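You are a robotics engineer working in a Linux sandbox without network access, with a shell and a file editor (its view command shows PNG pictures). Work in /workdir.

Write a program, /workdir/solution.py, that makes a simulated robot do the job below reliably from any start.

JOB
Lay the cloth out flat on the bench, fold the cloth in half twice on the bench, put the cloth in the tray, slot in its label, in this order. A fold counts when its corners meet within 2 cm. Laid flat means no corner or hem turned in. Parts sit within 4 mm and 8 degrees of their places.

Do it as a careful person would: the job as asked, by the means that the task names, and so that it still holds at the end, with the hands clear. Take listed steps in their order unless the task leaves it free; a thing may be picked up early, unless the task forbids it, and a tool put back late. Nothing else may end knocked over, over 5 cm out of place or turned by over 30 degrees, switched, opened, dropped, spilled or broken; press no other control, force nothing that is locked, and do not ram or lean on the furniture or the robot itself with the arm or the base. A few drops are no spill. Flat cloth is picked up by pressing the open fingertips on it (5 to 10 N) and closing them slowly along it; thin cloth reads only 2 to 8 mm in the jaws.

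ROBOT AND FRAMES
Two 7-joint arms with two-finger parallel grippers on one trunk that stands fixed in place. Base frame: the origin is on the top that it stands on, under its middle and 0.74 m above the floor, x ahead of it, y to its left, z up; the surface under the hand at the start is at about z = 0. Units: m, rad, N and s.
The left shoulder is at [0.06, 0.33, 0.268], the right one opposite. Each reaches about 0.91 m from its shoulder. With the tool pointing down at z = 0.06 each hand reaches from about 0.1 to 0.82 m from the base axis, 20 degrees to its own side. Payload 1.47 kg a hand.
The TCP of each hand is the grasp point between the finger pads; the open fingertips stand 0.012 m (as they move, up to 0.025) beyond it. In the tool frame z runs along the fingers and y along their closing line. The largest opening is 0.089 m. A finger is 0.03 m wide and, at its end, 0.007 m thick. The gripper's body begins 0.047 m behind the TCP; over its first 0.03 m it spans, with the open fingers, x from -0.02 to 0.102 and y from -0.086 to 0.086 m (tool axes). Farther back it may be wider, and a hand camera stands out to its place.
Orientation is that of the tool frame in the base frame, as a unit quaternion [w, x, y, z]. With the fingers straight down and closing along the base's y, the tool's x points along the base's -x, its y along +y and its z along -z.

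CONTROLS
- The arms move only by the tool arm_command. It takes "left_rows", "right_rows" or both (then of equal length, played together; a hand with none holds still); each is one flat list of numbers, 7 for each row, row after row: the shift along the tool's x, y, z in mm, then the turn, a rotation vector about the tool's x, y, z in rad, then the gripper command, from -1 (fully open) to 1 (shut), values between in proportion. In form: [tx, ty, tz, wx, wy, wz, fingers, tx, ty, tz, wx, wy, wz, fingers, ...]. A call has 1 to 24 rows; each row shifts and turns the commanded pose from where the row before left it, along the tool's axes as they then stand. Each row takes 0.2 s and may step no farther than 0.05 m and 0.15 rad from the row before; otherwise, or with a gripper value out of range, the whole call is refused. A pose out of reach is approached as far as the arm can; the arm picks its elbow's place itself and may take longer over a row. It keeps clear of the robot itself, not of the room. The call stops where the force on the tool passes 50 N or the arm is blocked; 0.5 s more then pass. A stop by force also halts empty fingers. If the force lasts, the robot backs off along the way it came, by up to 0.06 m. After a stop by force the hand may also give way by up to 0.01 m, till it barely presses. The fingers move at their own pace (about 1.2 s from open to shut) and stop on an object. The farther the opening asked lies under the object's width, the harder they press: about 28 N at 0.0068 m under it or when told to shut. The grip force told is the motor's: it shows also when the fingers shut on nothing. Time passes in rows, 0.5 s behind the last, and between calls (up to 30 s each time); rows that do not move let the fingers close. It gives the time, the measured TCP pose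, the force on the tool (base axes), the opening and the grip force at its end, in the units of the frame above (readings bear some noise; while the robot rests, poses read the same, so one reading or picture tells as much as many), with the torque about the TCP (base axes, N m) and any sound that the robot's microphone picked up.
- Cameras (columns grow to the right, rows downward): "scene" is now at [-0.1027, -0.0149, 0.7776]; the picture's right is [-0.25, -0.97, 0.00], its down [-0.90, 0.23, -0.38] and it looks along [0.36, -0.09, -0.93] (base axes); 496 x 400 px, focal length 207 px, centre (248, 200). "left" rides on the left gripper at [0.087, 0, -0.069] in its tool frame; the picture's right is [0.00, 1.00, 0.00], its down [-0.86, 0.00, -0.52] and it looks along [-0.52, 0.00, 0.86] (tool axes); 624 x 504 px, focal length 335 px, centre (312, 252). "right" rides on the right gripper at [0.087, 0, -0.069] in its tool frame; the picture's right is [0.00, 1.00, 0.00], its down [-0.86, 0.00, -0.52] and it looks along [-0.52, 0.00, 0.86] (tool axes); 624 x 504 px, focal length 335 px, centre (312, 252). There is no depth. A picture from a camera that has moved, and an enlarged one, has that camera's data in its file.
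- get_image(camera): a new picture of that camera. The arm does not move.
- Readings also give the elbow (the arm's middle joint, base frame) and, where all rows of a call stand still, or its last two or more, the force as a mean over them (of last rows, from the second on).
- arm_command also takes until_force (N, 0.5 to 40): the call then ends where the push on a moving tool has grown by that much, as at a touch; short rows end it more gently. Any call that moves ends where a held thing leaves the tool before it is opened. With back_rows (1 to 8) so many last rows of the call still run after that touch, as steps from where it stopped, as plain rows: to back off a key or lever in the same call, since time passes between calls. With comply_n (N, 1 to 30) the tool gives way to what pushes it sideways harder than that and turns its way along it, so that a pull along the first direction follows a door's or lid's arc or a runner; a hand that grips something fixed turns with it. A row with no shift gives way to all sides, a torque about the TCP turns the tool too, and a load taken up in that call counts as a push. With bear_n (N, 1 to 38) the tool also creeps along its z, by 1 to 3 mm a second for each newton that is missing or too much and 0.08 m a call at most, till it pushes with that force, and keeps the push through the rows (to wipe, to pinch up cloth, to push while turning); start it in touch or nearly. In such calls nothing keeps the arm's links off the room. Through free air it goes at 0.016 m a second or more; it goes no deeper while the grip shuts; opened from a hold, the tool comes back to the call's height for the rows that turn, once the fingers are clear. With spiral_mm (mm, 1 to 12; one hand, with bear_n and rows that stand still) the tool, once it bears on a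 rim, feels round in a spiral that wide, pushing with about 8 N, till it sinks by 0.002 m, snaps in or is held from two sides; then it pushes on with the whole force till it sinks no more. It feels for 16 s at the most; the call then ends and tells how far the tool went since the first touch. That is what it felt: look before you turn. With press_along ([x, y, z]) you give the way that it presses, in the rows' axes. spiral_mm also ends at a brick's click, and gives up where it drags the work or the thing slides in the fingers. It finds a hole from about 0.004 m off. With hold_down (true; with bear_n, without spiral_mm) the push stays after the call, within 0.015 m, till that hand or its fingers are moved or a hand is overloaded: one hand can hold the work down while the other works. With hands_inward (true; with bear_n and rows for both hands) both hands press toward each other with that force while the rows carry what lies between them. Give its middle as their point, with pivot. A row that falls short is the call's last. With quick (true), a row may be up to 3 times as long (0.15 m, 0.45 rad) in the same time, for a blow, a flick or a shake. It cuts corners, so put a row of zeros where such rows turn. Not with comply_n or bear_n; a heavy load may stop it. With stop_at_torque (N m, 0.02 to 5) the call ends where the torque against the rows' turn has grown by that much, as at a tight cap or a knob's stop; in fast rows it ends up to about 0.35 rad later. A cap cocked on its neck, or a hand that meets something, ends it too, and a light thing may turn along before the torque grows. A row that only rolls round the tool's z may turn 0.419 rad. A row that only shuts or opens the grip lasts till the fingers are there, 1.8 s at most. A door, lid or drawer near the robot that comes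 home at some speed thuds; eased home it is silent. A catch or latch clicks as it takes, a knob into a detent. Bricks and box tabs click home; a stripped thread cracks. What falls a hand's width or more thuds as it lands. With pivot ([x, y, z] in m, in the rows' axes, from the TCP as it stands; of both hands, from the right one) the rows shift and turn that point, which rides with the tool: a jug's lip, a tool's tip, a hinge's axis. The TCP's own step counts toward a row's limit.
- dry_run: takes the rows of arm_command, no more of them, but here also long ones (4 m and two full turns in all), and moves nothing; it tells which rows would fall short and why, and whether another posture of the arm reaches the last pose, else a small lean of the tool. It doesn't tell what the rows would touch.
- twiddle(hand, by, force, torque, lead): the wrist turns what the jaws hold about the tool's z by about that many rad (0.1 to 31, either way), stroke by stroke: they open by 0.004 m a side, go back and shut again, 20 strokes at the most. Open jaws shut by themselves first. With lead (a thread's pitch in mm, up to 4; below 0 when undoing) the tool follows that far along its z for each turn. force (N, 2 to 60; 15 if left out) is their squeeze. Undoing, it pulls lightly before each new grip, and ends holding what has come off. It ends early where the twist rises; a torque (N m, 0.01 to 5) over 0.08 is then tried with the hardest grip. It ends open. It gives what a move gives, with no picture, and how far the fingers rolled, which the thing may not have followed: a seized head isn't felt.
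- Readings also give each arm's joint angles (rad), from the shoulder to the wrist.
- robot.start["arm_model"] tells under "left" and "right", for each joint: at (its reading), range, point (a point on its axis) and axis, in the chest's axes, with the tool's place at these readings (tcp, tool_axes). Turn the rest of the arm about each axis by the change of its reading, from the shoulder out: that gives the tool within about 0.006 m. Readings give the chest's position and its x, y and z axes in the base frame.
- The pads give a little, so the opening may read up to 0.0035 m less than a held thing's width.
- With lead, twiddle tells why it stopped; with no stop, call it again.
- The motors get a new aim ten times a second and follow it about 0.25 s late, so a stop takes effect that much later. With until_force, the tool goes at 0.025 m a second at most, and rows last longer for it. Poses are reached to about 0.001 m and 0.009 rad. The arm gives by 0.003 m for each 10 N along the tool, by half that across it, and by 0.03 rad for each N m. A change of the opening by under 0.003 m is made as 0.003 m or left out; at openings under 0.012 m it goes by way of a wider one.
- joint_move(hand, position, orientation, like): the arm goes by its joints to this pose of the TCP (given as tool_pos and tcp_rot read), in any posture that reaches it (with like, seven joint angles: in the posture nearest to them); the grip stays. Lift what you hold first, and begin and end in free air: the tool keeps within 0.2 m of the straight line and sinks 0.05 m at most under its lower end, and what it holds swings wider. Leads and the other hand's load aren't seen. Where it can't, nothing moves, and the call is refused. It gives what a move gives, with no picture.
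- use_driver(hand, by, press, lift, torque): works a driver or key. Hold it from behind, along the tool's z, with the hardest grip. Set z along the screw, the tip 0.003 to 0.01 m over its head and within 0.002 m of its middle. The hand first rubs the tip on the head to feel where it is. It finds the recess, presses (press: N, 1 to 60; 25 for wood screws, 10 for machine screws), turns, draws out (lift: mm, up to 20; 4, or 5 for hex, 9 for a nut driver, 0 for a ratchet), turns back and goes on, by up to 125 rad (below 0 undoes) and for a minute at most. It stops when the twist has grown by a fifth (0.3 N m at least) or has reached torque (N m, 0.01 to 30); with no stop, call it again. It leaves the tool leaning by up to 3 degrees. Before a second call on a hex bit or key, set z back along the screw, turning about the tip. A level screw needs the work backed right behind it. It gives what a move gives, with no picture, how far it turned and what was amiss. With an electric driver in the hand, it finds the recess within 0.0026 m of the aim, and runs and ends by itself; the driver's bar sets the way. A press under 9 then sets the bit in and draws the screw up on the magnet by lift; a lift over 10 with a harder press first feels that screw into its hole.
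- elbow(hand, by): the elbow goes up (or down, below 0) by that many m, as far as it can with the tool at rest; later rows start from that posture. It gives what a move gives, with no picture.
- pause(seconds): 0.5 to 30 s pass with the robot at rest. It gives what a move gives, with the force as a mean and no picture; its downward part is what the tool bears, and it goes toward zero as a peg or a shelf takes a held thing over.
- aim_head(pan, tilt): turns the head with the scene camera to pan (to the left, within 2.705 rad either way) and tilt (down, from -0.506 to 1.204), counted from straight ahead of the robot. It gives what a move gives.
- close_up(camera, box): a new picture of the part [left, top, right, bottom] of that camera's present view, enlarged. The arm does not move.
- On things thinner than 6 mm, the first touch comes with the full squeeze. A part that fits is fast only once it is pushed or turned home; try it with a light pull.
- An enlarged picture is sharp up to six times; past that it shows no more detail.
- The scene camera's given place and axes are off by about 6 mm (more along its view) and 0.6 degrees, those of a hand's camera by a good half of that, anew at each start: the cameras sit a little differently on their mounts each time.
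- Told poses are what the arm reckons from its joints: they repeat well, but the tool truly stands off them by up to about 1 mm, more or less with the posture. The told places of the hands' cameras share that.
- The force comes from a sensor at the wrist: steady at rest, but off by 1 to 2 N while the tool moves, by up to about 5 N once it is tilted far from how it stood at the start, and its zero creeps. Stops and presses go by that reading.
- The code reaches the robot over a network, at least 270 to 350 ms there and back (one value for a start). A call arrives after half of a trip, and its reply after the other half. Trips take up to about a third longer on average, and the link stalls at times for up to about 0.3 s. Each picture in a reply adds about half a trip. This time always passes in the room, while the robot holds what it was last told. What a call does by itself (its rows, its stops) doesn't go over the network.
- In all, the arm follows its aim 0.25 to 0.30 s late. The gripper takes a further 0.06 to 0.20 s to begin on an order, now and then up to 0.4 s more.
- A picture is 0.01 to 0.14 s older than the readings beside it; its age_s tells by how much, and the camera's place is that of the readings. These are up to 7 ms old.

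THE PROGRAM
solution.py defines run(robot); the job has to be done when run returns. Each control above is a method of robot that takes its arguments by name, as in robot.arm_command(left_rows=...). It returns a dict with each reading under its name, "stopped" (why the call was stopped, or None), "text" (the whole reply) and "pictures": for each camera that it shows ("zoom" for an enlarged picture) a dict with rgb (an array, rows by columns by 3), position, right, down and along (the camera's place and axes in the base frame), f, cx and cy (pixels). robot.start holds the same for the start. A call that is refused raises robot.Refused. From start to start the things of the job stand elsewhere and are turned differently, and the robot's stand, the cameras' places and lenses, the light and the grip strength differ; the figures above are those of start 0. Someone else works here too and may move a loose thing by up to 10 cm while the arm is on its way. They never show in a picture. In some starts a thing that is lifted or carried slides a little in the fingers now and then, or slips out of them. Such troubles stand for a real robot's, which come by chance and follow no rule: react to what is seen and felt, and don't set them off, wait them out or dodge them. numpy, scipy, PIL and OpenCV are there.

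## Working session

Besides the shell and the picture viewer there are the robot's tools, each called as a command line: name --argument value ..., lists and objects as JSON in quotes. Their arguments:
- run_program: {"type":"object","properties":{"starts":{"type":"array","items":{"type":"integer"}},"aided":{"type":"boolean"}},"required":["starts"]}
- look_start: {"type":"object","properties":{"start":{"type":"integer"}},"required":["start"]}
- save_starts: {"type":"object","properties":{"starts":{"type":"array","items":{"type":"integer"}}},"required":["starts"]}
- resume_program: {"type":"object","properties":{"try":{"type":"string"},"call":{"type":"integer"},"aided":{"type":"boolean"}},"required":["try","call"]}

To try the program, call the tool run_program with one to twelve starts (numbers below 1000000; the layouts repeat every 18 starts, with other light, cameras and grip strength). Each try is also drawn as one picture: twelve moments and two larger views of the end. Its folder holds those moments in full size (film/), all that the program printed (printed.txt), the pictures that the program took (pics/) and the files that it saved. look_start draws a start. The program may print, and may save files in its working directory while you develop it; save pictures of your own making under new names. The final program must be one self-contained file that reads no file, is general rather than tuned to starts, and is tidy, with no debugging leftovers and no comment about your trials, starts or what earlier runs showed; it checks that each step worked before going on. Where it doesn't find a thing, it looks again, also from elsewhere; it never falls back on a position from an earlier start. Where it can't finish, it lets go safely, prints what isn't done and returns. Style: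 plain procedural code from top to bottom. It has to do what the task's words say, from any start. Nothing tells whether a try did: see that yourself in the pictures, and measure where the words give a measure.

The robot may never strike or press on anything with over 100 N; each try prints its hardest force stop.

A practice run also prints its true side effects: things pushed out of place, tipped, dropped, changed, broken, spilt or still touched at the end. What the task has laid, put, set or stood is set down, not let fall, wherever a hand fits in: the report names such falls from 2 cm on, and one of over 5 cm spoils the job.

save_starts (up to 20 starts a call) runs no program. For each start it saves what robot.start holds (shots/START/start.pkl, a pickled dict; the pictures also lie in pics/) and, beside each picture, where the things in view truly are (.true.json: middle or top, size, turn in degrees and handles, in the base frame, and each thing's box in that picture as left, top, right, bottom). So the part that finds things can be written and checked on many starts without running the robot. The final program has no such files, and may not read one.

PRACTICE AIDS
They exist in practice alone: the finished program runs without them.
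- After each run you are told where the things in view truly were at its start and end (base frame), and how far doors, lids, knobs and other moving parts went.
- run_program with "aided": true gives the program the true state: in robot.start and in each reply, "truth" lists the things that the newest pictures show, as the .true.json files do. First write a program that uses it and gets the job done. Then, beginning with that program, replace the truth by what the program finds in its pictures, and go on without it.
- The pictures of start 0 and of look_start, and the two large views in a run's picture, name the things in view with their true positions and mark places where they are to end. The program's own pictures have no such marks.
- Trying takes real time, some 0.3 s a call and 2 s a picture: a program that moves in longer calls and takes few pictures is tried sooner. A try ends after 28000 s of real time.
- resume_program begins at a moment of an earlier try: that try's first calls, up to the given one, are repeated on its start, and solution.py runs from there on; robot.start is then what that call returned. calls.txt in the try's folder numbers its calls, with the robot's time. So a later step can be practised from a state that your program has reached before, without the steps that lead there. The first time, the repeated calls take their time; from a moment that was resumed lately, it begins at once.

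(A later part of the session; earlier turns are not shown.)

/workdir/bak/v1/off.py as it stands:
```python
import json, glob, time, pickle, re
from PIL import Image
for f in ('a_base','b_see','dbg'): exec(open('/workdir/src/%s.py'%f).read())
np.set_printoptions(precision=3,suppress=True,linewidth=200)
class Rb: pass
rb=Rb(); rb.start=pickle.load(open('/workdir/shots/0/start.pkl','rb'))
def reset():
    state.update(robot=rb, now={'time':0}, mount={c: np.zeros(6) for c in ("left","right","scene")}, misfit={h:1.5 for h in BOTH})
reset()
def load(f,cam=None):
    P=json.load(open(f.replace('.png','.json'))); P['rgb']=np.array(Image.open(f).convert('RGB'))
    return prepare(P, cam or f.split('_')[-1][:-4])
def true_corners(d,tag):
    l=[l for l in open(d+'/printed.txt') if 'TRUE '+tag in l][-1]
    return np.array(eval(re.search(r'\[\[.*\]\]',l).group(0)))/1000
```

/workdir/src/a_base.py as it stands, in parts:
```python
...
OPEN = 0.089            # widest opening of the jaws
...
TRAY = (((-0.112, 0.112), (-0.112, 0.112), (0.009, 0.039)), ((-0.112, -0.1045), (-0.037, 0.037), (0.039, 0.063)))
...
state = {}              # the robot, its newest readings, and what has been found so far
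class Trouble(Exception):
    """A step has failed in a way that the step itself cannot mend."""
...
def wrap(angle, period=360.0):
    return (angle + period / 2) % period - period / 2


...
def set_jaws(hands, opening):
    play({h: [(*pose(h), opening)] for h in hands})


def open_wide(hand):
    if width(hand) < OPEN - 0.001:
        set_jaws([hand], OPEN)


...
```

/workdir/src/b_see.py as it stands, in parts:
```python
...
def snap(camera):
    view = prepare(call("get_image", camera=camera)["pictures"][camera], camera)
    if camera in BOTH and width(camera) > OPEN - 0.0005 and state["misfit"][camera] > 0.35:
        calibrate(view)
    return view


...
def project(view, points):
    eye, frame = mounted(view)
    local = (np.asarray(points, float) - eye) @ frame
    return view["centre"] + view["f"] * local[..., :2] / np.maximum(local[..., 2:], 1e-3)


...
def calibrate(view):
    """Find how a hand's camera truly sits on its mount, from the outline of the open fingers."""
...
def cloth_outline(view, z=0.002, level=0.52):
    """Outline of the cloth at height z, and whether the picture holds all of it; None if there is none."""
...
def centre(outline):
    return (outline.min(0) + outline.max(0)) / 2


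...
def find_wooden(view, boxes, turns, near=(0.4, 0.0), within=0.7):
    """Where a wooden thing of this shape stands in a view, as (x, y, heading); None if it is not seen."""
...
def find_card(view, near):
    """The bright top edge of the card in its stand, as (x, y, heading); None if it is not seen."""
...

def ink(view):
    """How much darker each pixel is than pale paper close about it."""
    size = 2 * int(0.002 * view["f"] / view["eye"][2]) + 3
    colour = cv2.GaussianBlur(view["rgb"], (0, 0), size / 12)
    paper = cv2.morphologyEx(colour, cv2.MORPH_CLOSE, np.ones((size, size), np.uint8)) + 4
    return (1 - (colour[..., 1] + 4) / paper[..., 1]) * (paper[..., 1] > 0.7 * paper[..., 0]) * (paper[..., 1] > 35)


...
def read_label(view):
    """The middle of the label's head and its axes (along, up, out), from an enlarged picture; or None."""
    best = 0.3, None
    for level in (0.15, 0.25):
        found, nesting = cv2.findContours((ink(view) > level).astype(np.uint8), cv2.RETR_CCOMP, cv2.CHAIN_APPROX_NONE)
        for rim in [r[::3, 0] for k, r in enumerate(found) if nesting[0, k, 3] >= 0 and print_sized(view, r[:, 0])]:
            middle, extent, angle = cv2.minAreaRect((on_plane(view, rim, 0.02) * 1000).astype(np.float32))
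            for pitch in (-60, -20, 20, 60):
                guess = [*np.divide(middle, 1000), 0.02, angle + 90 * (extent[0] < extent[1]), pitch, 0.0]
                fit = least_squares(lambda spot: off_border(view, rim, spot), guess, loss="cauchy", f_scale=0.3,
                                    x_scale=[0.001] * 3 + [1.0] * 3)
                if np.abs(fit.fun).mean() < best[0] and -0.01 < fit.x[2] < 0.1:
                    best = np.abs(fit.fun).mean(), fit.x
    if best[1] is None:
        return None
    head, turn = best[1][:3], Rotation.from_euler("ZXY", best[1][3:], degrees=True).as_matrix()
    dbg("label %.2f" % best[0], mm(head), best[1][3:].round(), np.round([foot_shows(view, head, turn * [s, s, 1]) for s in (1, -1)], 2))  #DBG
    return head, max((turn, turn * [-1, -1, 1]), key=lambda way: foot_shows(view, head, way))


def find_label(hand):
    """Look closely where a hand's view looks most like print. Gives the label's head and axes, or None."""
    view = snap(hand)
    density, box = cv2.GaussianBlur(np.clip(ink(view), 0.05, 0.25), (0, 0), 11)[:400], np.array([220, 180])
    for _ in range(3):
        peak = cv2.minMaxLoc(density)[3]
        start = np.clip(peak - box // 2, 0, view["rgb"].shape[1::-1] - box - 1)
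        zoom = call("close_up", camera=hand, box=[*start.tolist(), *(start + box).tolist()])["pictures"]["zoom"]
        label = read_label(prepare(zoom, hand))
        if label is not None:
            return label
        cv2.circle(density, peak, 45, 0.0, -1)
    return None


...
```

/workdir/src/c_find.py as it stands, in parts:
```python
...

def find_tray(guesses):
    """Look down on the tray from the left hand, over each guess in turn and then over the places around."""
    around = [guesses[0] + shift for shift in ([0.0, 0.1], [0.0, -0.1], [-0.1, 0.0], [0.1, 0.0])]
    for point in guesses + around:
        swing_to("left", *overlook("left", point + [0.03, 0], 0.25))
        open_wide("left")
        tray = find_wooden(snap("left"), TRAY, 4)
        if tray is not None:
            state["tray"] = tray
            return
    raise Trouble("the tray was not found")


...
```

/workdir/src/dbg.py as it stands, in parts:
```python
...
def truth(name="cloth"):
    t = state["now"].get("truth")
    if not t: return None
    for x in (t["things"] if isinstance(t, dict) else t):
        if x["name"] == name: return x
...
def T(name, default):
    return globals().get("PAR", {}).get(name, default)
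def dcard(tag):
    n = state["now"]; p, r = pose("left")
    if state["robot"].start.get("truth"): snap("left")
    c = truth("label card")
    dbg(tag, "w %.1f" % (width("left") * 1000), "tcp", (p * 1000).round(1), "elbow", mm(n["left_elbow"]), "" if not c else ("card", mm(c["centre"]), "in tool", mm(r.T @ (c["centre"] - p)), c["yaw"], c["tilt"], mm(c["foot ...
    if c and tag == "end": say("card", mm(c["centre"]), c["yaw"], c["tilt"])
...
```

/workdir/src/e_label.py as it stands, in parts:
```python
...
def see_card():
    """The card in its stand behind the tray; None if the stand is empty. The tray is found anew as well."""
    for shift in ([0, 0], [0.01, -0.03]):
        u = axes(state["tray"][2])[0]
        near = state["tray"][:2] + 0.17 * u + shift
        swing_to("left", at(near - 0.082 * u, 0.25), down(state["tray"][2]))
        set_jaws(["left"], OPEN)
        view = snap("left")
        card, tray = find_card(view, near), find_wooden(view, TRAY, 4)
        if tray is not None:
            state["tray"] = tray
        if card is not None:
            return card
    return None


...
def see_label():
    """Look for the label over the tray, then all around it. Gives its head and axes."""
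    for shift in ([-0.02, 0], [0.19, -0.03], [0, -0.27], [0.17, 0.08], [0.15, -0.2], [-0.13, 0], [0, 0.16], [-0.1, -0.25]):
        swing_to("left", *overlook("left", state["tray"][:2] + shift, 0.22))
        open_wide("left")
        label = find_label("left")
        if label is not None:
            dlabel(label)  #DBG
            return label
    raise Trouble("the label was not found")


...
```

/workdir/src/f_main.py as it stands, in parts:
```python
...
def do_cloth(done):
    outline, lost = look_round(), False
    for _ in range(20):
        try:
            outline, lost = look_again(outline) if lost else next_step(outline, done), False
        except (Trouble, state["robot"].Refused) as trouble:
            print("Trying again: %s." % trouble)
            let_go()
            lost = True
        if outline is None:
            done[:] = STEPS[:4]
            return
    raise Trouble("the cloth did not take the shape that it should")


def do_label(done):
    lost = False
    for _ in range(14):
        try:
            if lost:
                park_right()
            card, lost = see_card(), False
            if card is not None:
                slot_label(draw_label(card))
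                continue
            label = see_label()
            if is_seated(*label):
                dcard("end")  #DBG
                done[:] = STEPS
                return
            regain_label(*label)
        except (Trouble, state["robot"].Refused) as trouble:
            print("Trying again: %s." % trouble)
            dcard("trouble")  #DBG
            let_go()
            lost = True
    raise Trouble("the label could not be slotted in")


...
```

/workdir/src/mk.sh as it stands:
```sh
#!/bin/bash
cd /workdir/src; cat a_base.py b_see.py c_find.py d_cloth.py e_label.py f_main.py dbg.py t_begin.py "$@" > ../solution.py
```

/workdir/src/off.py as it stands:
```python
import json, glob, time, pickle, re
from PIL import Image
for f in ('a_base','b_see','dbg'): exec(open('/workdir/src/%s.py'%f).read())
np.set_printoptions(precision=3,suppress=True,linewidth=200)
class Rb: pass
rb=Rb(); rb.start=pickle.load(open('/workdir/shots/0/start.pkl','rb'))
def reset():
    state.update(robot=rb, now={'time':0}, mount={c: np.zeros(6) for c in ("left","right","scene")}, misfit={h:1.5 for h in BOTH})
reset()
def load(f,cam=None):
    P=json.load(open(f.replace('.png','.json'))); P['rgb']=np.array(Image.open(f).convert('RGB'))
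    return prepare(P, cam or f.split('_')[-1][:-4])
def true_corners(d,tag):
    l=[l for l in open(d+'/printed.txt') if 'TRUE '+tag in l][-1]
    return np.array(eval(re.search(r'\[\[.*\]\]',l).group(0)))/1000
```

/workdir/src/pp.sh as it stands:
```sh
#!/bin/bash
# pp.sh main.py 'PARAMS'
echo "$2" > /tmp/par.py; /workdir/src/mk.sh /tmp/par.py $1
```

View /workdir/pics/m1.png

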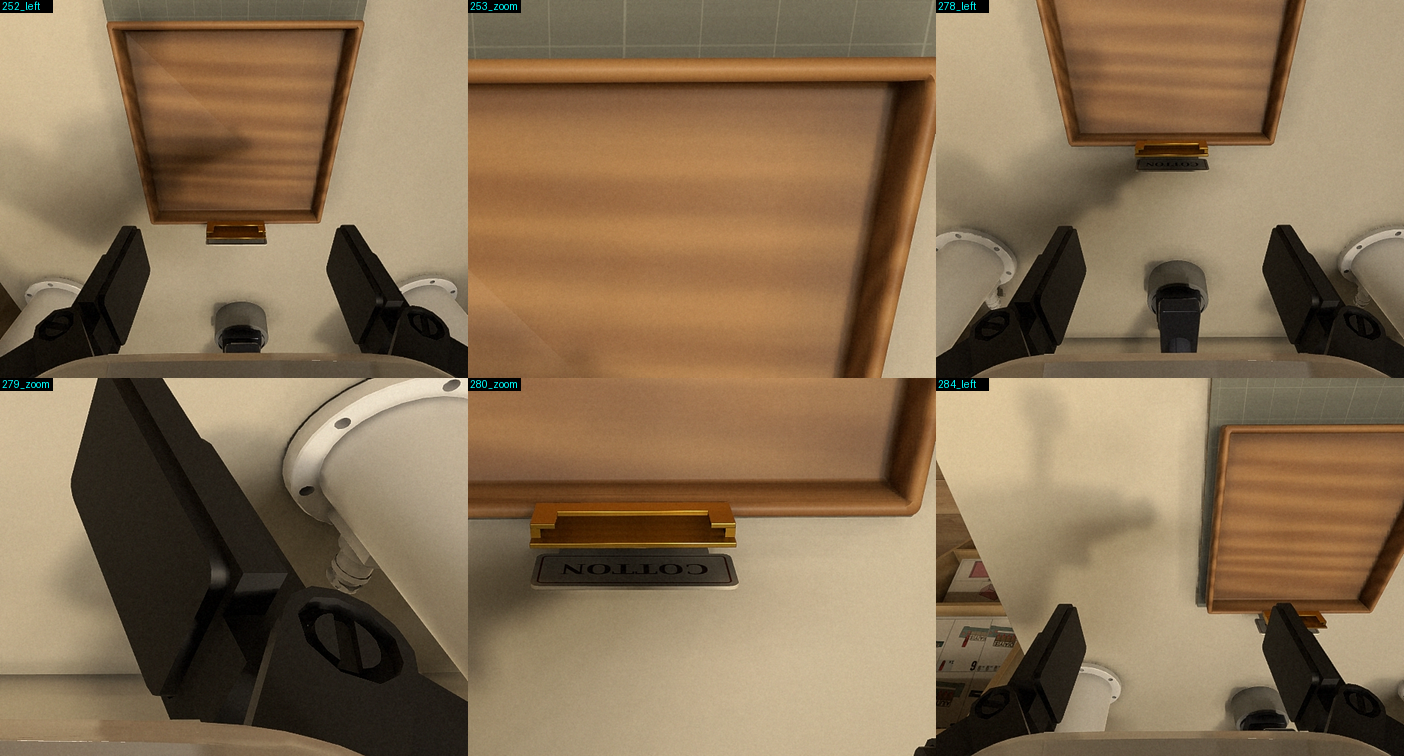

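```bash
cd /workdir/runs/192_start69; cat > /tmp/o1.py <<'E'
exec(open('/workdir/src/off.py').read())
def dbg(*a): print(*a)
v=load('pics/280_zoom.png','left'); print(v['rgb'][250:262,150].astype(int)[:,1], v['rgb'][232:285,210].astype(int)[:,1])
k=ink(v); Image.fromarray((np.clip(k*2,0,1)*255).astype(np.uint8)).save('/workdir/pics/m2.png')
print(read_label(v))
E
python3 /tmp/o1.py
```

```text
[ 0  0  0  0  0  0  0  0  0  0  0 22] [ 27  27  30  33  35  11  35  30  27  27  29  28  29  31  32  34  13  10  13   8   6  10  12  11   8   8  10  12   1  18  24  29  27  25  25  31  30  31  25  31  10  15  32  28  26  40  85  85  79
  73  85 128 123]
None
```

View /workdir/pics/m2.png

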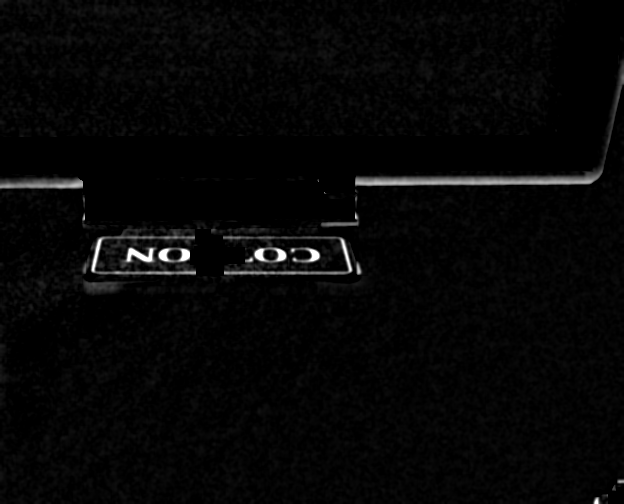

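```bash
cd /workdir/src; python3 - <<'E'
def sub(f,a,b):
    s=open(f).read(); assert s.count(a)==1,(f,a,s.count(a)); open(f,'w').write(s.replace(a,b))
sub('b_see.py','def ink(view):','def ink(view, dimmest):')
sub('b_see.py','(paper[..., 1] > 35)','(paper[..., 1] > dimmest)')
sub('b_see.py','(ink(view) > level)','(ink(view, 15) > level)')
sub('b_see.py','np.clip(ink(view), 0.05','np.clip(ink(view, 35), 0.05')
sub('c_find.py','''        tray = find_wooden(snap("left"), TRAY, 4)
        if tray is not None:
            state["tray"] = tray
            return
''','''        if note_tray(snap("left")):
            return
''')
sub('c_find.py','''def find_tray(''','''def note_tray(view):
    """Take the tray's place from a view that shows it; once known, the side of its holder is kept."""
    tray = find_wooden(view, TRAY, 4)
    if tray is not None:
        known = state.get("tray", tray)[2]
        state["tray"] = np.r_[tray[:2], wrap(known + wrap(tray[2] - known, 90))]
    return tray is not None


def find_tray(''')
sub('e_label.py','''        set_jaws(["left"], OPEN)
        view = snap("left")
        card, tray = find_card(view, near), find_wooden(view, TRAY, 4)
        if tray is not None:
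            state["tray"] = tray
''','''        open_wide("left")
        view = snap("left")
        note_tray(view)
        card = find_card(view, near)
''')
sub('e_label.py','''    raise Trouble("the label was not found")
''','''    raise KeyError("label not found")  #DBG
    raise Trouble("the label was not found")
''')
sub('f_main.py','''    for _ in range(14):
''','''    for _ in range(T("LTRIES", 12)):
''')
sub('f_main.py','''    for _ in range(20):
''','''    for _ in range(T("CTRIES", 20)):
''')
sub('dbg.py','''    if state["robot"].start.get("truth"): snap("left")
    c = truth("label card")''','''    if state["robot"].start.get("truth") and not tag.startswith(("feel", "gripped")): snap("left")
    c = truth("label card")''')
E
python3 /tmp/o1.py 2>&1 | tail -3; sed -i 's/k=ink(v)/k=ink(v,15)/' /tmp/o1.py; cd ../runs/192_start69; python3 /tmp/o1.py | tail -4; cd ../../src; echo > t_none.py; ./pp.sh t_none.py 'PAR=dict(LTRIES=4, CTRIES=8)'
```

```text
    v=load('pics/280_zoom.png','left'); print(v['rgb'][250:262,150].astype(int)[:,1], v['rgb'][232:285,210].astype(int)[:,1])
  File "<string>", line 11, in load
FileNotFoundError: [Errno 2] No such file or directory: 'pics/280_zoom.json'
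[ 0  0  0  0  0  0  0  0  0  0  0 22] [ 27  27  30  33  35  11  35  30  27  27  29  28  29  31  32  34  13  10  13   8   6  10  12  11   8   8  10  12   1  18  24  29  27  25  25  31  30  31  25  31  10  15  32  28  26  40  85  85  79
  73  85 128 123]
None
```

run_program --starts '[65,70,71,72,73]' --aided true

```text
start 65: the program ran to its end; ended at 244 s after 111 calls; force stops 0; side effects: none; picture: runs/193_start65/film.png
truly, at the start (base frame, m): cloth middle [0.179, -0.651, 0.006], its own corners [[0.299, -0.772, 0.003], [0.332, -0.567, 0.005], [0.042, -0.549, 0.001], [0.033, -0.686, 0.001]], 60% lying open; bench top [0.225, -0.22, 0.0], turned 90.0 degrees; tray top [0.38, 0.01, 0.014], turned 90.0 degrees; label card middle [0.55, -0.03, 0.035], turned 90.0 degrees; tray middle [0.38, 0.01, 0.037], turned 90.0 degrees; fabric project board middle [0.42, 0.01, 0.012], turned 90.0 degrees
truly, at the end (base frame, m): cloth middle [0.391, 0.019, 0.018], its own corners [[0.32, -0.059, 0.015], [0.326, -0.038, 0.018], [0.327, -0.062, 0.018], [0.327, -0.058, 0.016]], 26% lying open; bench top [0.225, -0.22, 0.0], turned 90.0 degrees; tray top [0.38, 0.01, 0.014], turned 90.0 degrees; label card middle [0.27, 0.01, 0.065], turned 90.0 degrees; tray middle [0.38, 0.01, 0.037], turned 90.0 degrees; fabric project board middle [0.42, 0.01, 0.012], turned 90.0 degrees
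strip      top-bottom (ahead, left): right [6, -7] left [-7, -2] len [294, 289] top 14
ridge [4, 3] 0 56
packet   al [3, 1, -6, 1] lat [5, -3, 0, -2] | outer -2 inner -7 gap 5 rot 3 m 10 MAX 10 top 24
scoop 8.0
in tray  al [-5, 16, -8, -4] lat [5, -1, -2, -2] | outer 21 inner -4 gap 11 rot 3 m 6 MAX 24 top 43
card [270, 10, 65] 90.0 90

start 70: the program crashed; ended at 281 s after 150 calls; force stops 0; side effects: none; picture: runs/193_start70/film.png
truly, at the start (base frame, m): cloth middle [0.205, -0.676, 0.006], its own corners [[0.342, -0.778, 0.003], [0.343, -0.57, 0.005], [0.054, -0.597, 0.001], [0.067, -0.734, 0.001]], 59% lying open; bench top [0.225, -0.22, 0.0], turned 90.0 degrees; tray top [0.38, 0.01, 0.014], turned 90.0 degrees; label card middle [0.55, -0.03, 0.035], turned 90.0 degrees; fabric project board middle [0.42, 0.01, 0.012], turned 90.0 degrees; tray middle [0.38, 0.01, 0.037], turned 90.0 degrees
truly, at the end (base frame, m): cloth middle [0.372, 0.015, 0.018], its own corners [[0.29, -0.043, 0.015], [0.302, -0.047, 0.018], [0.288, -0.048, 0.017], [0.294, -0.043, 0.016]], 27% lying open; bench top [0.225, -0.22, 0.0], turned 90.0 degrees; tray top [0.381, 0.01, 0.014], turned 90.0 degrees; label card middle [0.271, 0.01, 0.065], turned 90.0 degrees; tray middle [0.38, 0.01, 0.037], turned 90.0 degrees; fabric project board middle [0.421, 0.01, 0.012], turned 90.0 degrees
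strip      top-bottom (ahead, left): right [5, -6] left [-11, -3] len [293, 290] top 14
ridge [4, 3] 0 56
packet   al [5, -4, -4, 2] lat [5, -7, 4, -1] | outer -9 inner -7 gap 2 rot 4 m 16 MAX 15 top 23
scoop 4.0
in tray  al [2, -1, -3, 2] lat [4, -9, 6, -1] | outer -3 inner -5 gap 1 rot 3 m 20 MAX 15 top 38
Traceback (most recent call last):
  File "solution.py", line 1124, in run
    do_label(done)
    ~~~~~~~~^^^^^^
  File "solution.py", line 1100, in do_label
    label = see_label()
  File "solution.py", line 899, in see_label
    raise KeyError("label not found")  #DBG
    ^^^^^^^^^^^^^^^^^^^^^^^^^^^^^^^^^
KeyError: 'label not found'

start 71: the program ran to its end; ended at 290 s after 130 calls; force stops 0; side effects: none; picture: runs/193_start71/film.png
truly, at the start (base frame, m): cloth middle [0.229, -0.706, 0.006], its own corners [[0.383, -0.78, 0.003], [0.343, -0.575, 0.005], [0.065, -0.658, 0.001], [0.105, -0.789, 0.001]], 59% lying open; bench top [0.225, -0.22, 0.0], turned 90.0 degrees; tray top [0.38, 0.01, 0.014], turned 90.0 degrees; label card middle [0.55, -0.03, 0.035], turned 90.0 degrees; tray middle [0.38, 0.01, 0.037], turned 90.0 degrees; fabric project board middle [0.42, 0.01, 0.012], turned 90.0 degrees
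truly, at the end (base frame, m): cloth middle [0.392, 0.018, 0.018], its own corners [[0.332, -0.061, 0.015], [0.34, -0.059, 0.018], [0.332, -0.07, 0.017], [0.339, -0.064, 0.015]], 26% lying open; bench top [0.225, -0.22, 0.0], turned 90.0 degrees; tray top [0.38, 0.01, 0.014], turned 90.0 degrees; label card middle [0.272, 0.009, 0.065], turned 90.0 degrees; tray middle [0.38, 0.01, 0.037], turned 90.0 degrees; fabric project board middle [0.42, 0.01, 0.012], turned 90.0 degrees
strip      top-bottom (ahead, left): right [5, -8] left [-7, -3] len [294, 289] top 14
ridge [4, 8] 0 56
ridge [3, 4] 0 60
packet   al [5, -1, -5, 0] lat [0, -3, 7, -4] | outer -6 inner -5 gap 4 rot -4 m 15 MAX 12 top 22
scoop 2.4
in tray  al [3, 4, -6, -1] lat [4, -4, 4, -3] | outer 2 inner -6 gap 7 rot 0 m 15 MAX 14 top 37
card [272, 9, 65] 90.0 90

start 72: the program ran to its end; ended at 357 s after 154 calls; force stops 0; side effects: none; picture: runs/193_start72/film.png
truly, at the start (base frame, m): cloth middle [0.198, -0.669, 0.006], its own corners [[0.308, -0.799, 0.003], [0.356, -0.597, 0.005], [0.068, -0.557, 0.001], [0.05, -0.694, 0.001]], 60% lying open; bench top [0.225, -0.22, 0.0], turned 90.0 degrees; tray top [0.38, 0.01, 0.014], turned 90.0 degrees; label card middle [0.55, -0.03, 0.035], turned 90.0 degrees; tray middle [0.38, 0.01, 0.037], turned 90.0 degrees; fabric project board middle [0.42, 0.01, 0.012], turned 90.0 degrees
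truly, at the end (base frame, m): cloth middle [0.372, 0.016, 0.018], its own corners [[0.294, -0.042, 0.015], [0.296, -0.041, 0.018], [0.284, -0.045, 0.015], [0.3, -0.042, 0.016]], 27% lying open; bench top [0.225, -0.22, 0.0], turned 90.0 degrees; tray top [0.38, 0.01, 0.014], turned 90.0 degrees; label card middle [0.271, 0.01, 0.065], turned 90.0 degrees; tray middle [0.38, 0.01, 0.037], turned 90.0 degrees; fabric project board middle [0.42, 0.01, 0.012], turned 90.0 degrees
strip      top-bottom (ahead, left): right [7, -6] left [-7, -2] len [294, 290] top 14
ridge [5, 6] 0 56
ridge [4, 7] 0 60
ridge [9, 3] 1 53
ridge [3, 4] -1 58
packet   al [7, -2, -8, 4] lat [4, -7, 6, -4] | outer -9 inner -12 gap 4 rot 1 m 21 MAX 16 top 24
scoop 3.2
in tray  al [0, 1, -2, 0] lat [-1, -3, 10, -7] | outer 1 inner -3 gap 2 rot -7 m 18 MAX 16 top 35
card [271, 10, 65] 90.0 90

start 73: the program ran to its end; ended at 303 s after 128 calls; force stops 0; side effects: none; picture: runs/193_start73/film.png
truly, at the start (base frame, m): cloth middle [0.209, -0.663, 0.006], its own corners [[0.367, -0.728, 0.003], [0.317, -0.526, 0.005], [0.043, -0.624, 0.001], [0.091, -0.754, 0.001]], 60% lying open; bench top [0.225, -0.22, 0.0], turned 90.0 degrees; tray top [0.38, 0.01, 0.014], turned 90.0 degrees; label card middle [0.55, -0.03, 0.035], turned 90.0 degrees; tray middle [0.38, 0.01, 0.037], turned 90.0 degrees; fabric project board middle [0.42, 0.01, 0.012], turned 90.0 degrees
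truly, at the end (base frame, m): cloth middle [0.379, 0.018, 0.018], its own corners [[0.312, -0.054, 0.015], [0.322, -0.048, 0.018], [0.3, -0.055, 0.015], [0.314, -0.057, 0.015]], 26% lying open; bench top [0.225, -0.22, 0.0], turned 90.0 degrees; tray top [0.38, 0.01, 0.014], turned 90.0 degrees; label card middle [0.27, 0.01, 0.065], turned 90.0 degrees; tray middle [0.379, 0.01, 0.037], turned 90.0 degrees; fabric project board middle [0.42, 0.01, 0.012], turned 90.0 degrees
strip      top-bottom (ahead, left): right [2, -6] left [-11, -2] len [293, 289] top 14
ridge [5, 7] 0 56
ridge [4, 5] 0 60
packet   al [2, -2, 3, -3] lat [-4, -5, 15, -6] | outer -4 inner 6 gap 1 rot -10 m 21 MAX 21 top 23
scoop 4.0
in tray  al [-1, 6, -2, -3] lat [0, -10, 12, -3] | outer 6 inner 2 gap 5 rot -3 m 25 MAX 23 top 38
card [270, 10, 65] 90.0 90
```

```bash
cd /workdir/runs; for d in 175_* 18[0-9]_* 193_*; do echo "$d $(grep -E '^(strip|ridge|packet|scoop|in tray)' $d/printed.txt | sed -E 's/strip +top-bottom \(ahead, left\): /S /; s/ len.*//; s/al \[.*\| //; s/ridge/R/; s/ top [0-9]+//; s/outer/o/; s/inner/i/; s/gap/g/; s/packet +/P /; s/in tray +/T /; s/right//; s/left//' | tr '\n' '|')"; done | cut -c1-260; grep -E "label|seated|feel" 193_start70/log.txt | cut -c1-150
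```

```text
175_start101 S  [4, -8]  [-4, -5]|R [[4, 7], [4, 7], [4, 4]]|
175_start102 S  [4, -8]  [-2, -5]|R [[4, 4]]|P along [-5, 5, -2, 2] lat [-4, 5, 3, -4] z [0, 0, 0, 0] rot -8 max 14|scoop 2.0 along [-2, 4, -3, 1] lat [-3, 4, 2, -3] z [2, -1, -1, 1] rot -6 max 10|T along [8, 3, -8, -4] lat [-9, 7, 2, 0] z [1, -2, -1, 1] rot -
175_start104 S  [5, -8]  [-5, -3]|R [[8, 8], [8, 8], [3, 8]]|R [[4, 8], [4, 8], [4, 3]]|P along [-1, 8, -8, 0] lat [-1, 1, -2, 1] z [1, -1, -1, 0] rot 0 max 16|scoop 2.0 along [3, 7, -8, -2] lat [-1, 1, -1, 1] z [1, -1, -1, 1] rot 0 max 16|T along [12, 8, -12,
175_start43 S  [6, -7]  [-4, -5]|R [[3, 10], [3, 3]]|P along [-4, 11, -5, -2] lat [-1, -2, -2, 5] z [1, -1, -1, 0] rot 4 max 16|scoop 2.0 along [-2, 10, -5, -3] lat [0, -3, -3, 5] z [0, 0, 0, 0] rot 5 max 16|T along [10, 9, -12, -7] lat [-11, -2, 2, 10] z [1, 
180_start101 S  [11, -8]  [-1, -3]|R [[4, 4]]|P along [11, -2, -17, 9] lat [12, -3, -8, -2] z [-1, 0, 1, 0] rot 10 max 35|scoop 2.1 along [10, 0, -18, 8] lat [12, -3, -7, -2] z [-1, 1, 1, -1] rot 10 max 35|T along [8, 6, -22, 7] lat [12, 1, -11, -3] z [-1, 2, 
180_start102 S  [9, -8]  [-2, -2]|R [[8, 3], [8, 3], [8, 3]]|R [[4, 3]]|P along [4, 0, -6, 3] lat [4, -1, 5, -8] z [-1, 1, 0, 0] rot -4 max 15|scoop 6.1 along [3, 1, -7, 2] lat [4, -1, 4, -8] z [-1, 1, 0, 0] rot -4 max 15|T along [-5, 9, -4, -1] lat [3, 3, 1, 
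180_start43 S  [8, -10]  [-2, -2]|R [[3, 3]]|P along [7, -2, -11, 6] lat [10, -5, -3, -3] z [-1, 1, 0, -1] rot 8 max 22|scoop 3.2 along [7, 0, -12, 5] lat [9, -5, -2, -3] z [-1, 2, 1, -1] rot 6 max 21|T along [1, 5, -8, 1] lat [9, -3, -2, -5] z [-2, 1, 1, -1] 
180_start46 S  [8, -7]  [-2, -1]|R [[3, 3]]|P along [8, -2, -13, 8] lat [5, -4, 0, -2] z [-1, 2, -1, 0] rot 3 max 21|scoop 2.1 along [7, -1, -14, 7] lat [5, -2, 1, -3] z [-1, 2, -1, 0] rot 2 max 22|T along [5, 5, -16, 7] lat [4, 1, -1, -3] z [-1, 2, -1, 0] rot
181_start101 S  [8, -5]  [-9, -2]|R [[4, 4]]|P along [6, -3, -6, 4] lat [7, -9, 1, 2] z [-1, 2, 1, -1] rot 9 max 19|scoop 6.3 along [6, -3, -6, 3] lat [7, -10, 1, 2] z [-1, 2, 1, -1] rot 9 max 19|T along [3, 0, -5, 2] lat [6, -10, 3, 2] z [-1, 2, 1, -1] rot 7 
181_start102 S  [7, -3]  [-9, -2]|R [[10, 4], [10, 4], [3, 4]]|P along [6, -2, -8, 4] lat [9, -9, -2, 1] z [-1, 1, 0, -1] rot 11 max 20|scoop 4.3 along [6, -2, -8, 3] lat [9, -9, -2, 1] z [-1, 2, 1, -1] rot 10 max 20|T along [2, 6, -8, 1] lat [6, -3, -2, -2] z
181_start43 
181_start46 S  [8, -5]  [-8, 0]|R [[4, 5]]|P along [6, -2, -7, 2] lat [2, -5, 6, -3] z [-1, 2, 1, -1] rot -1 max 14|scoop 3.2 along [6, -1, -6, 1] lat [2, -5, 6, -4] z [-2, 1, 1, -2] rot -2 max 13|T along [1, 2, -3, 1] lat [-1, -4, 8, -4] z [-2, 1, 1, -1] rot 
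182_start102 
183_start102 
184_start102 S  [7, -3]  [-9, -2]|R [[10, 4], [10, 4], [10, 4]]|
185_start101 S  [11, -8]  [-1, -3]|R [[10, 4], [9, 4], [10, 4]]|
186_start46 S  [8, -7]  [-2, -1]|R [[8, 4], [4, 4]]|
187_start43 S  [7, -3]  [-7, -1]|R [[4, 3]]|P o -13 i -13 g 5 rot 3 m 13 MAX 18|scoop 2.8|T o -2 i -13 g 6 rot 1 m 12 MAX 14|
187_start44 S  [7, 1]  [-9, -3]|R [[10, 3], [10, 3], [3, 3]]|P o -7 i -10 g 6 rot 16 m 17 MAX 26|scoop 2.2|T o -12 i -7 g 5 rot 12 m 19 MAX 24|
187_start45 
187_start47 S  [7, -2]  [-8, -1]|R [[9, 4], [8, 4], [3, 4]]|P o -7 i -8 g 6 rot 12 m 17 MAX 22|scoop 3.6|T o -3 i -6 g 12 rot 9 m 18 MAX 18|
187_start48 S  [8, -5]  [-9, -2]|R [[4, 3]]|P o -8 i -6 g 3 rot 2 m 15 MAX 12|scoop 2.0|T o 4 i -5 g 8 rot -0 m 11 MAX 14|
187_start49 S  [5, -3]  [-10, -1]|R [[8, 4], [8, 4], [8, 4]]|R [[8, 6], [8, 3], [8, 3]]|R [[3, 3]]|P o -8 i -4 g 3 rot -1 m 15 MAX 12|scoop 4.4|T o -11 i -1 g -0 rot 5 m 25 MAX 23|
188_start45 S  [6, -5]  [-9, -5]|R [4, 4] 0 56|P o -1 i -5 g 5 rot 3 m 10 MAX 10|
188_start50 S  [7, -3]  [-7, -3]|R [4, 4] 0 56|P o -5 i -7 g 4 rot 13 m 17 MAX 22|scoop 3.6|T o -5 i -6 g 3 rot 6 m 12 MAX 13|
189_start65 S  [6, 3]  [-19, 5]|R [9, 4] 0 56|R [4, 3] 0 60|P o -8 i -9 g 7 rot 6 m 10 MAX 16|scoop 3.6|T o -12 i -4 g 5 rot 8 m 18 MAX 21|
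189_start66 S  [7, -3]  [-6, -2]|R [5, 3] 0 56|P o -6 i -7 g 6 rot -2 m 11 MAX 13|scoop 7.1|T o 3 i -5 g 10 rot -4 m 8 MAX 14|
189_start67 S  [6, -6]  [-8, -1]|R [4, 3] 0 56|P o -4 i -5 g 4 rot -5 m 14 MAX 13|scoop 4.1|T o 1 i -1 g 1 rot -4 m 14 MAX 11|
189_start68 S  [7, -5]  [-10, -3]|R [4, 3] 0 56|P o -9 i -6 g 2 rot 2 m 18 MAX 15|scoop 2.4|T o 1 i -6 g 2 rot 0 m 18 MAX 14|
193_start65 S  [6, -7]  [-7, -2]|R [4, 3] 0 56|P o -2 i -7 g 5 rot 3 m 10 MAX 10|scoop 8.0|T o 21 i -4 g 11 rot 3 m 6 MAX 24|
193_start70 S  [5, -6]  [-11, -3]|R [4, 3] 0 56|P o -9 i -7 g 2 rot 4 m 16 MAX 15|scoop 4.0|T o -3 i -5 g 1 rot 3 m 20 MAX 15|
193_start71 S  [5, -8]  [-7, -3]|R [4, 8] 0 56|R [3, 4] 0 60|P o -6 i -5 g 4 rot -4 m 15 MAX 12|scoop 2.4|T o 2 i -6 g 7 rot 0 m 15 MAX 14|
193_start72 S  [7, -6]  [-7, -2]|R [5, 6] 0 56|R [4, 7] 0 60|R [9, 3] 1 53|R [3, 4] -1 58|P o -9 i -12 g 4 rot 1 m 21 MAX 16|scoop 3.2|T o 1 i -3 g 2 rot -7 m 18 MAX 16|
193_start73 S  [2, -6]  [-11, -2]|R [5, 7] 0 56|R [4, 5] 0 60|P o -4 i 6 g 1 rot -10 m 21 MAX 21|scoop 4.0|T o 6 i 2 g 5 rot -3 m 25 MAX 23|
[217] feel [-2, 0] h 64.5 w 1.6 tcp [268.7   9.2 117.6] elbow [58, 306, 565] ('card', [268, 9, 91], 'in tool', [0, 1, 27], 90.0, 90, [65, 118])
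[221] feel [-2, 0] h 64.7 w 1.6 tcp [270.1  10.7 117.8] elbow [58, 307, 565] ('card', [270, 10, 91], 'in tool', [1, 0, 27], 90.0, 90, [65, 118])
[225] feel [0, 0] h 64.3 w 1.6 tcp [270.9  10.9 117.4] elbow [58, 307, 565] ('card', [271, 10, 91], 'in tool', [1, 0, 26], 90.0, 90, [65, 117])
[231] feel [0, 0] h 38.7 w 1.6 tcp [271.5   9.9  91.8] elbow [75, 295, 563] ('card', [271, 10, 65], 'in tool', [0, 1, 27], 90.0, 90, [39, 92])
```

```bash
cd /workdir/runs; cat > /tmp/o2.py <<'E'
exec(open('/workdir/src/off.py').read())
import os
def dbg(*a): pass
tiles=[]
for d,C in (('193_start65',[[0.32,-0.059],[0.326,-0.038],[0.327,-0.062],[0.327,-0.058]]),('193_start73',[[0.312,-0.054],[0.322,-0.048],[0.3,-0.055],[0.314,-0.057]]),('189_start65',[[0.299,-0.04],[0.316,-0.052],[0.303,-0.053],[0.304,-0.049]]),('193_start70',[[0.29,-0.043],[0.302,-0.047],[0.288,-0.048],[0.294,-0.043]])):
    best=None
    for f in sorted(glob.glob(d+'/pics/*_left.png')):
        v=load(f)
        if abs(v['eye'][2]-0.319)<0.01 and abs(v['eye'][0]-0.54)<0.008 and v['eye'][1]<0.03:
            o=cloth_outline(v,0.02,0.62)[0]
            if o is not None and abs(centre(o)[1])<0.05: best=f; break
    reset(); v=load(best); calibrate(v); C=np.array(C); c=C.mean(0)
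    g=np.arange(-40,40,0.2)/1000
    P=np.array([[[c[0]+0.015-a,c[1]+0.015-b,0.017] for b in g] for a in g])
    px=project(v,P).astype(np.float32)
    im=cv2.remap(v['rgb'],px[...,0],px[...,1],cv2.INTER_CUBIC).clip(0,255).astype(np.uint8).copy()
    for k,p in enumerate(C):
        q=(int((c[1]+0.015-p[1]+0.04)/0.0002),int((c[0]+0.015-p[0]+0.04)/0.0002)); cv2.circle(im,q,3,(0,255,0),-1); cv2.putText(im,str(k),(q[0]+5,q[1]),0,0.5,(0,255,255))
    tiles.append(im); print(best)
Image.fromarray(np.hstack(tiles)).save('/workdir/pics/m1.png')
E
python3 /tmp/o2.py; ls 193_start70/pics | grep png | tail -42 | tr '\n' ' '
```

```text
193_start65/pics/108_left.png
193_start73/pics/128_left.png
189_start65/pics/140_left.png
193_start70/pics/110_left.png
069_left.png 070_right.png 088_right.png 093_left.png 095_left.png 110_left.png 111_left.png 113_left.png 136_left.png 138_left.png 141_left.png 142_zoom.png 143_zoom.png 144_zoom.png 146_left.png 147_zoom.png 148_zoom.png 149_zoom.png 151_left.png 152_zoom.png 153_zoom.png 154_zoom.png 157_left.png 158_zoom.png 159_zoom.png 160_zoom.png 162_left.png 163_zoom.png 164_zoom.png 165_zoom.png 167_left.png 168_zoom.png 169_zoom.png 170_zoom.png 173_left.png 174_zoom.png 175_zoom.png 176_zoom.png 178_left.png 179_zoom.png 180_zoom.png 181_zoom.png 
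```

View /workdir/pics/m1.png

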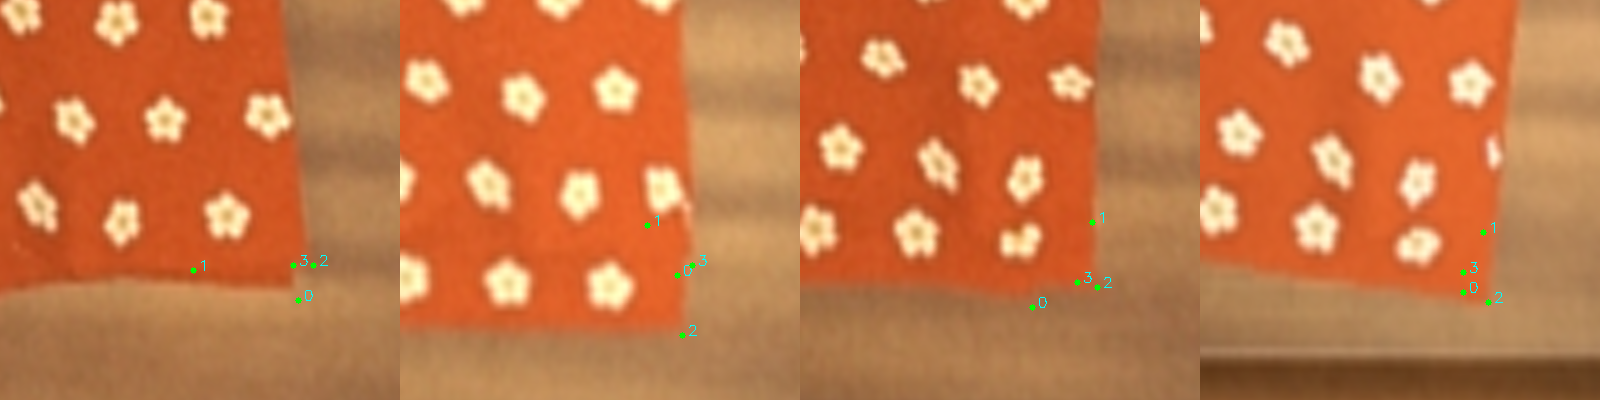

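```bash
cd /workdir/runs; cat ../src/t_r.py; for d in 182_* 183_* 184_* 185_* 186_*; do echo "== $d $(grep -h '^PAR' $d/solution.py | cut -c1-200)"; cut -c1-170 $d/printed.txt | head -14; done; grep -l "0.05,\|opening" 1[3-6]*/printed.txt | head
```

```text
def run(robot):
    resume(robot)
    outline = cloth_outline(snap("right"))[0]
    strip("strip")
    middle, ahead, half = grip_middle(outline, 0.0)
    move(*[pair(middle, z, ahead, half, 90, (4, 11)) for z in (0.05, 0.185)], step=0.015)
    pack("hang", axes(ahead)[0])
    u, tilt = axes(LANDING)[0], 42
    end = np.array([0.41, min(state["tray"][1] - 0.27, -0.10)])
    way, turn = end - 0.16 * u - middle, LANDING - ahead
    move(*[pair(middle + way * share, 0.185 - 0.01 * share, ahead + turn * share, half, 90, (8, 14), tilt * part)
           for share, part in ((0.2, 0.6), (0.6, 1.0), (1.0, 1.0))], step=0.015)
    aside = T("ASIDE", 0.0) * axes(LANDING)[1]
    move(*[pair(end - short * u + aside * (short < 0.1), z, LANDING, half, 90, (8, 14), tilt)
           for short, z in ((0.145, 0.135), (0.06, 0.09), (0.022, 0.06), (0.0, 0.044))], step=0.012)
    pack("landed", u); snap("right")
== 182_start102 PAR=dict(V=[("base",dict(HANG=1,PROBE=(1,1,1))),("base",dict(HANG=1)),("tilt15",dict(TILT=15,PATH=((0.16,0.175),(0.145,0.14),(0.06,0.095),(0.022,0.065),(0.0,0.048)))),("trail",dict(PATH=((0.20,0.175),
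 hang      al [8, -8, -7, 7] lat [8, -11, 2, 2] z [-1, 5, -3, -1] | outer -17 inner -14 rot 9 max 26
  at 1     al [10, -9, -8, 7] lat [8, -11, 2, 1] z [0, 1, 0, 0] | outer -19 inner -15 rot 8 max 27
  at 1     al [9, -8, -6, 5] lat [10, -11, 1, 1] z [-1, 1, 1, -1] | outer -17 inner -11 rot 11 max 27
  at 1     al [7, -3, -7, 3] lat [9, -9, 0, 1] z [-1, 2, 1, -1] | outer -10 inner -10 rot 10 max 21
base       al [7, -2, -8, 3] lat [9, -9, 0, 1] z [-1, 2, 1, -1] | outer -9 inner -10 rot 10 max 20
 hang      al [7, -6, -8, 7] lat [9, -11, 0, 2] z [0, 5, -3, -1] | outer -13 inner -15 rot 10 max 24
base       al [7, -2, -7, 3] lat [8, -8, 0, 0] z [-1, 2, 1, -1] | outer -9 inner -10 rot 8 max 19
tilt15 the left hand did not get there (out of reach)
trail the left hand did not get there (out of reach)
slack      al [7, -4, -7, 4] lat [9, -10, -1, 2] z [-1, 2, 1, -1] | outer -11 inner -10 rot 11 max 22
fast       al [7, -3, -6, 3] lat [8, -9, 0, 1] z [-1, 2, 1, -1] | outer -10 inner -9 rot 9 max 20
== 183_start102 PAR=dict(V=[("t65",dict(PROBE=(3,),PATH=((0.16,0.175,42),(0.14,0.135,55),(0.06,0.10,65),(0.02,0.085,65),(0.005,0.06,48),(0.0,0.044,42)))),("t65b",dict(PROBE=(3,),PATH=((0.16,0.175,42),(0.14,0.135,55),
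  at 3     al [7, -2, -6, 1] lat [10, -11, -1, 2] z [-1, 1, 0, -1] | outer -9 inner -7 rot 13 max 23
t65        al [6, -1, -6, 1] lat [10, -11, -1, 2] z [-1, 2, 1, -1] | outer -8 inner -7 rot 12 max 23
  at 3     al [8, -3, -8, 3] lat [10, -11, -1, 3] z [0, 1, 0, 0] | outer -11 inner -10 rot 12 max 24
t65b       al [7, -2, -7, 2] lat [10, -11, -2, 3] z [-1, 2, 1, -1] | outer -9 inner -10 rot 13 max 23
  at 2     al [10, -6, -8, 4] lat [9, -11, 1, 2] z [0, 1, 0, 0] | outer -16 inner -12 rot 11 max 26
hi         al [9, -5, -7, 3] lat [10, -11, 0, 2] z [-1, 2, 1, -1] | outer -14 inner -10 rot 12 max 26
dtilt      al [9, -3, -9, 4] lat [6, -7, 1, -1] z [-1, 2, 0, -1] | outer -12 inner -13 rot 6 max 19
yaw        al [7, -4, -5, 2] lat [11, -14, 0, 2] z [-1, 2, 1, -1] | outer -11 inner -8 rot 14 max 27
== 184_start102 PAR=dict(PRE=1,SL=-0.004)
strip      top-bottom (ahead, left): right [7, -3] left [-9, -2] len [293, 292] top 14
ridge [[10, 4], [10, 4], [10, 4]]
prelift  along [129, -118, -119, 128] lat [6, 11, 23, -3] | outer 11 inner 9
hang     al [8, 14, -11, -11] lat [11, 21, -3, -29] | outer 6 inner 0 gap 22 rot -18 m 17 MAX 67 top 175
landed   al [9, 6, -23, 8] lat [34, 20, -4, -50] | outer -3 inner -30 gap 15 rot -16 m 61 MAX 85 top 44
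== 185_start101 PAR=dict(PRE=1,SL=-0.004)
strip      top-bottom (ahead, left): right [11, -8] left [-1, -3] len [294, 289] top 13
ridge [[10, 4], [9, 4], [10, 4]]
prelift  along [134, -116, -119, 125] lat [8, 24, 29, -4] | outer 18 inner 5
hang     al [-6, 5, 2, -2] lat [-7, 9, 17, -19] | outer 11 inner 4 gap -1 rot -26 m 20 MAX 53 top 179
landed   al [0, 4, -9, 4] lat [0, 6, 8, -13] | outer 4 inner -13 gap 5 rot -13 m 14 MAX 24 top 45
== 186_start46 PAR=dict(PRE=1,SL=-0.004)
strip      top-bottom (ahead, left): right [8, -7] left [-2, -1] len [294, 288] top 13
ridge [[8, 4], [4, 4]]
prelift  along [133, -103, -106, 127] lat [9, 30, 35, 0] | outer 30 inner 21
hang     al [-13, 15, 9, -11] lat [-12, 11, 21, -20] | outer 28 inner 20 gap 2 rot -32 m 19 MAX 46 top 177
landed   al [-9, 11, 7, -9] lat [-10, 10, 19, -19] | outer 19 inner 16 gap 2 rot -29 m 18 MAX 42 top 45
```

```bash
cd /workdir/runs; for d in $(ls -d 1[2-7][0-9]_* | sort -V); do p=$(grep -h '^PAR' $d/solution.py | cut -c1-150); w=$(grep -hiE "ridge|widths|grip " $d/printed.txt | cut -c1-90 | head -8 | tr '\n' '|'); [ -n "$w" ] && echo "$d $p :: $w"; done | cut -c1-420 | tail -40
```

```text
164_start43  :: ridge [[4, 3]]|
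164_start46  :: ridge [[4, 3]]|
164_start47  :: ridge [[3, 3]]|
164_start48  :: ridge [[3, 4]]|
164_start49  :: ridge [[3, 9], [3, 9], [3, 9]]|ridge [[4, 8], [4, 8], [4, 8]]|ridge [[3, 3]]|
164_start57  :: ridge [[3, 3]]|
171_start43 PAR=dict() :: ridge [[4, 3]]|
171_start101 PAR=dict() :: ridge [[4, 4]]|
171_start102 PAR=dict() :: ridge [[4, 10], [4, 7], [4, 5]]|
171_start104 PAR=dict() :: ridge [[4, 3]]|
175_start43 PAR=dict() :: ridge [[3, 10], [3, 3]]|
175_start101 PAR=dict() :: ridge [[4, 7], [4, 7], [4, 4]]|
175_start102 PAR=dict() :: ridge [[4, 4]]|
175_start104 PAR=dict() :: ridge [[8, 8], [8, 8], [3, 8]]|ridge [[4, 8], [4, 8], [4, 3]]|
```

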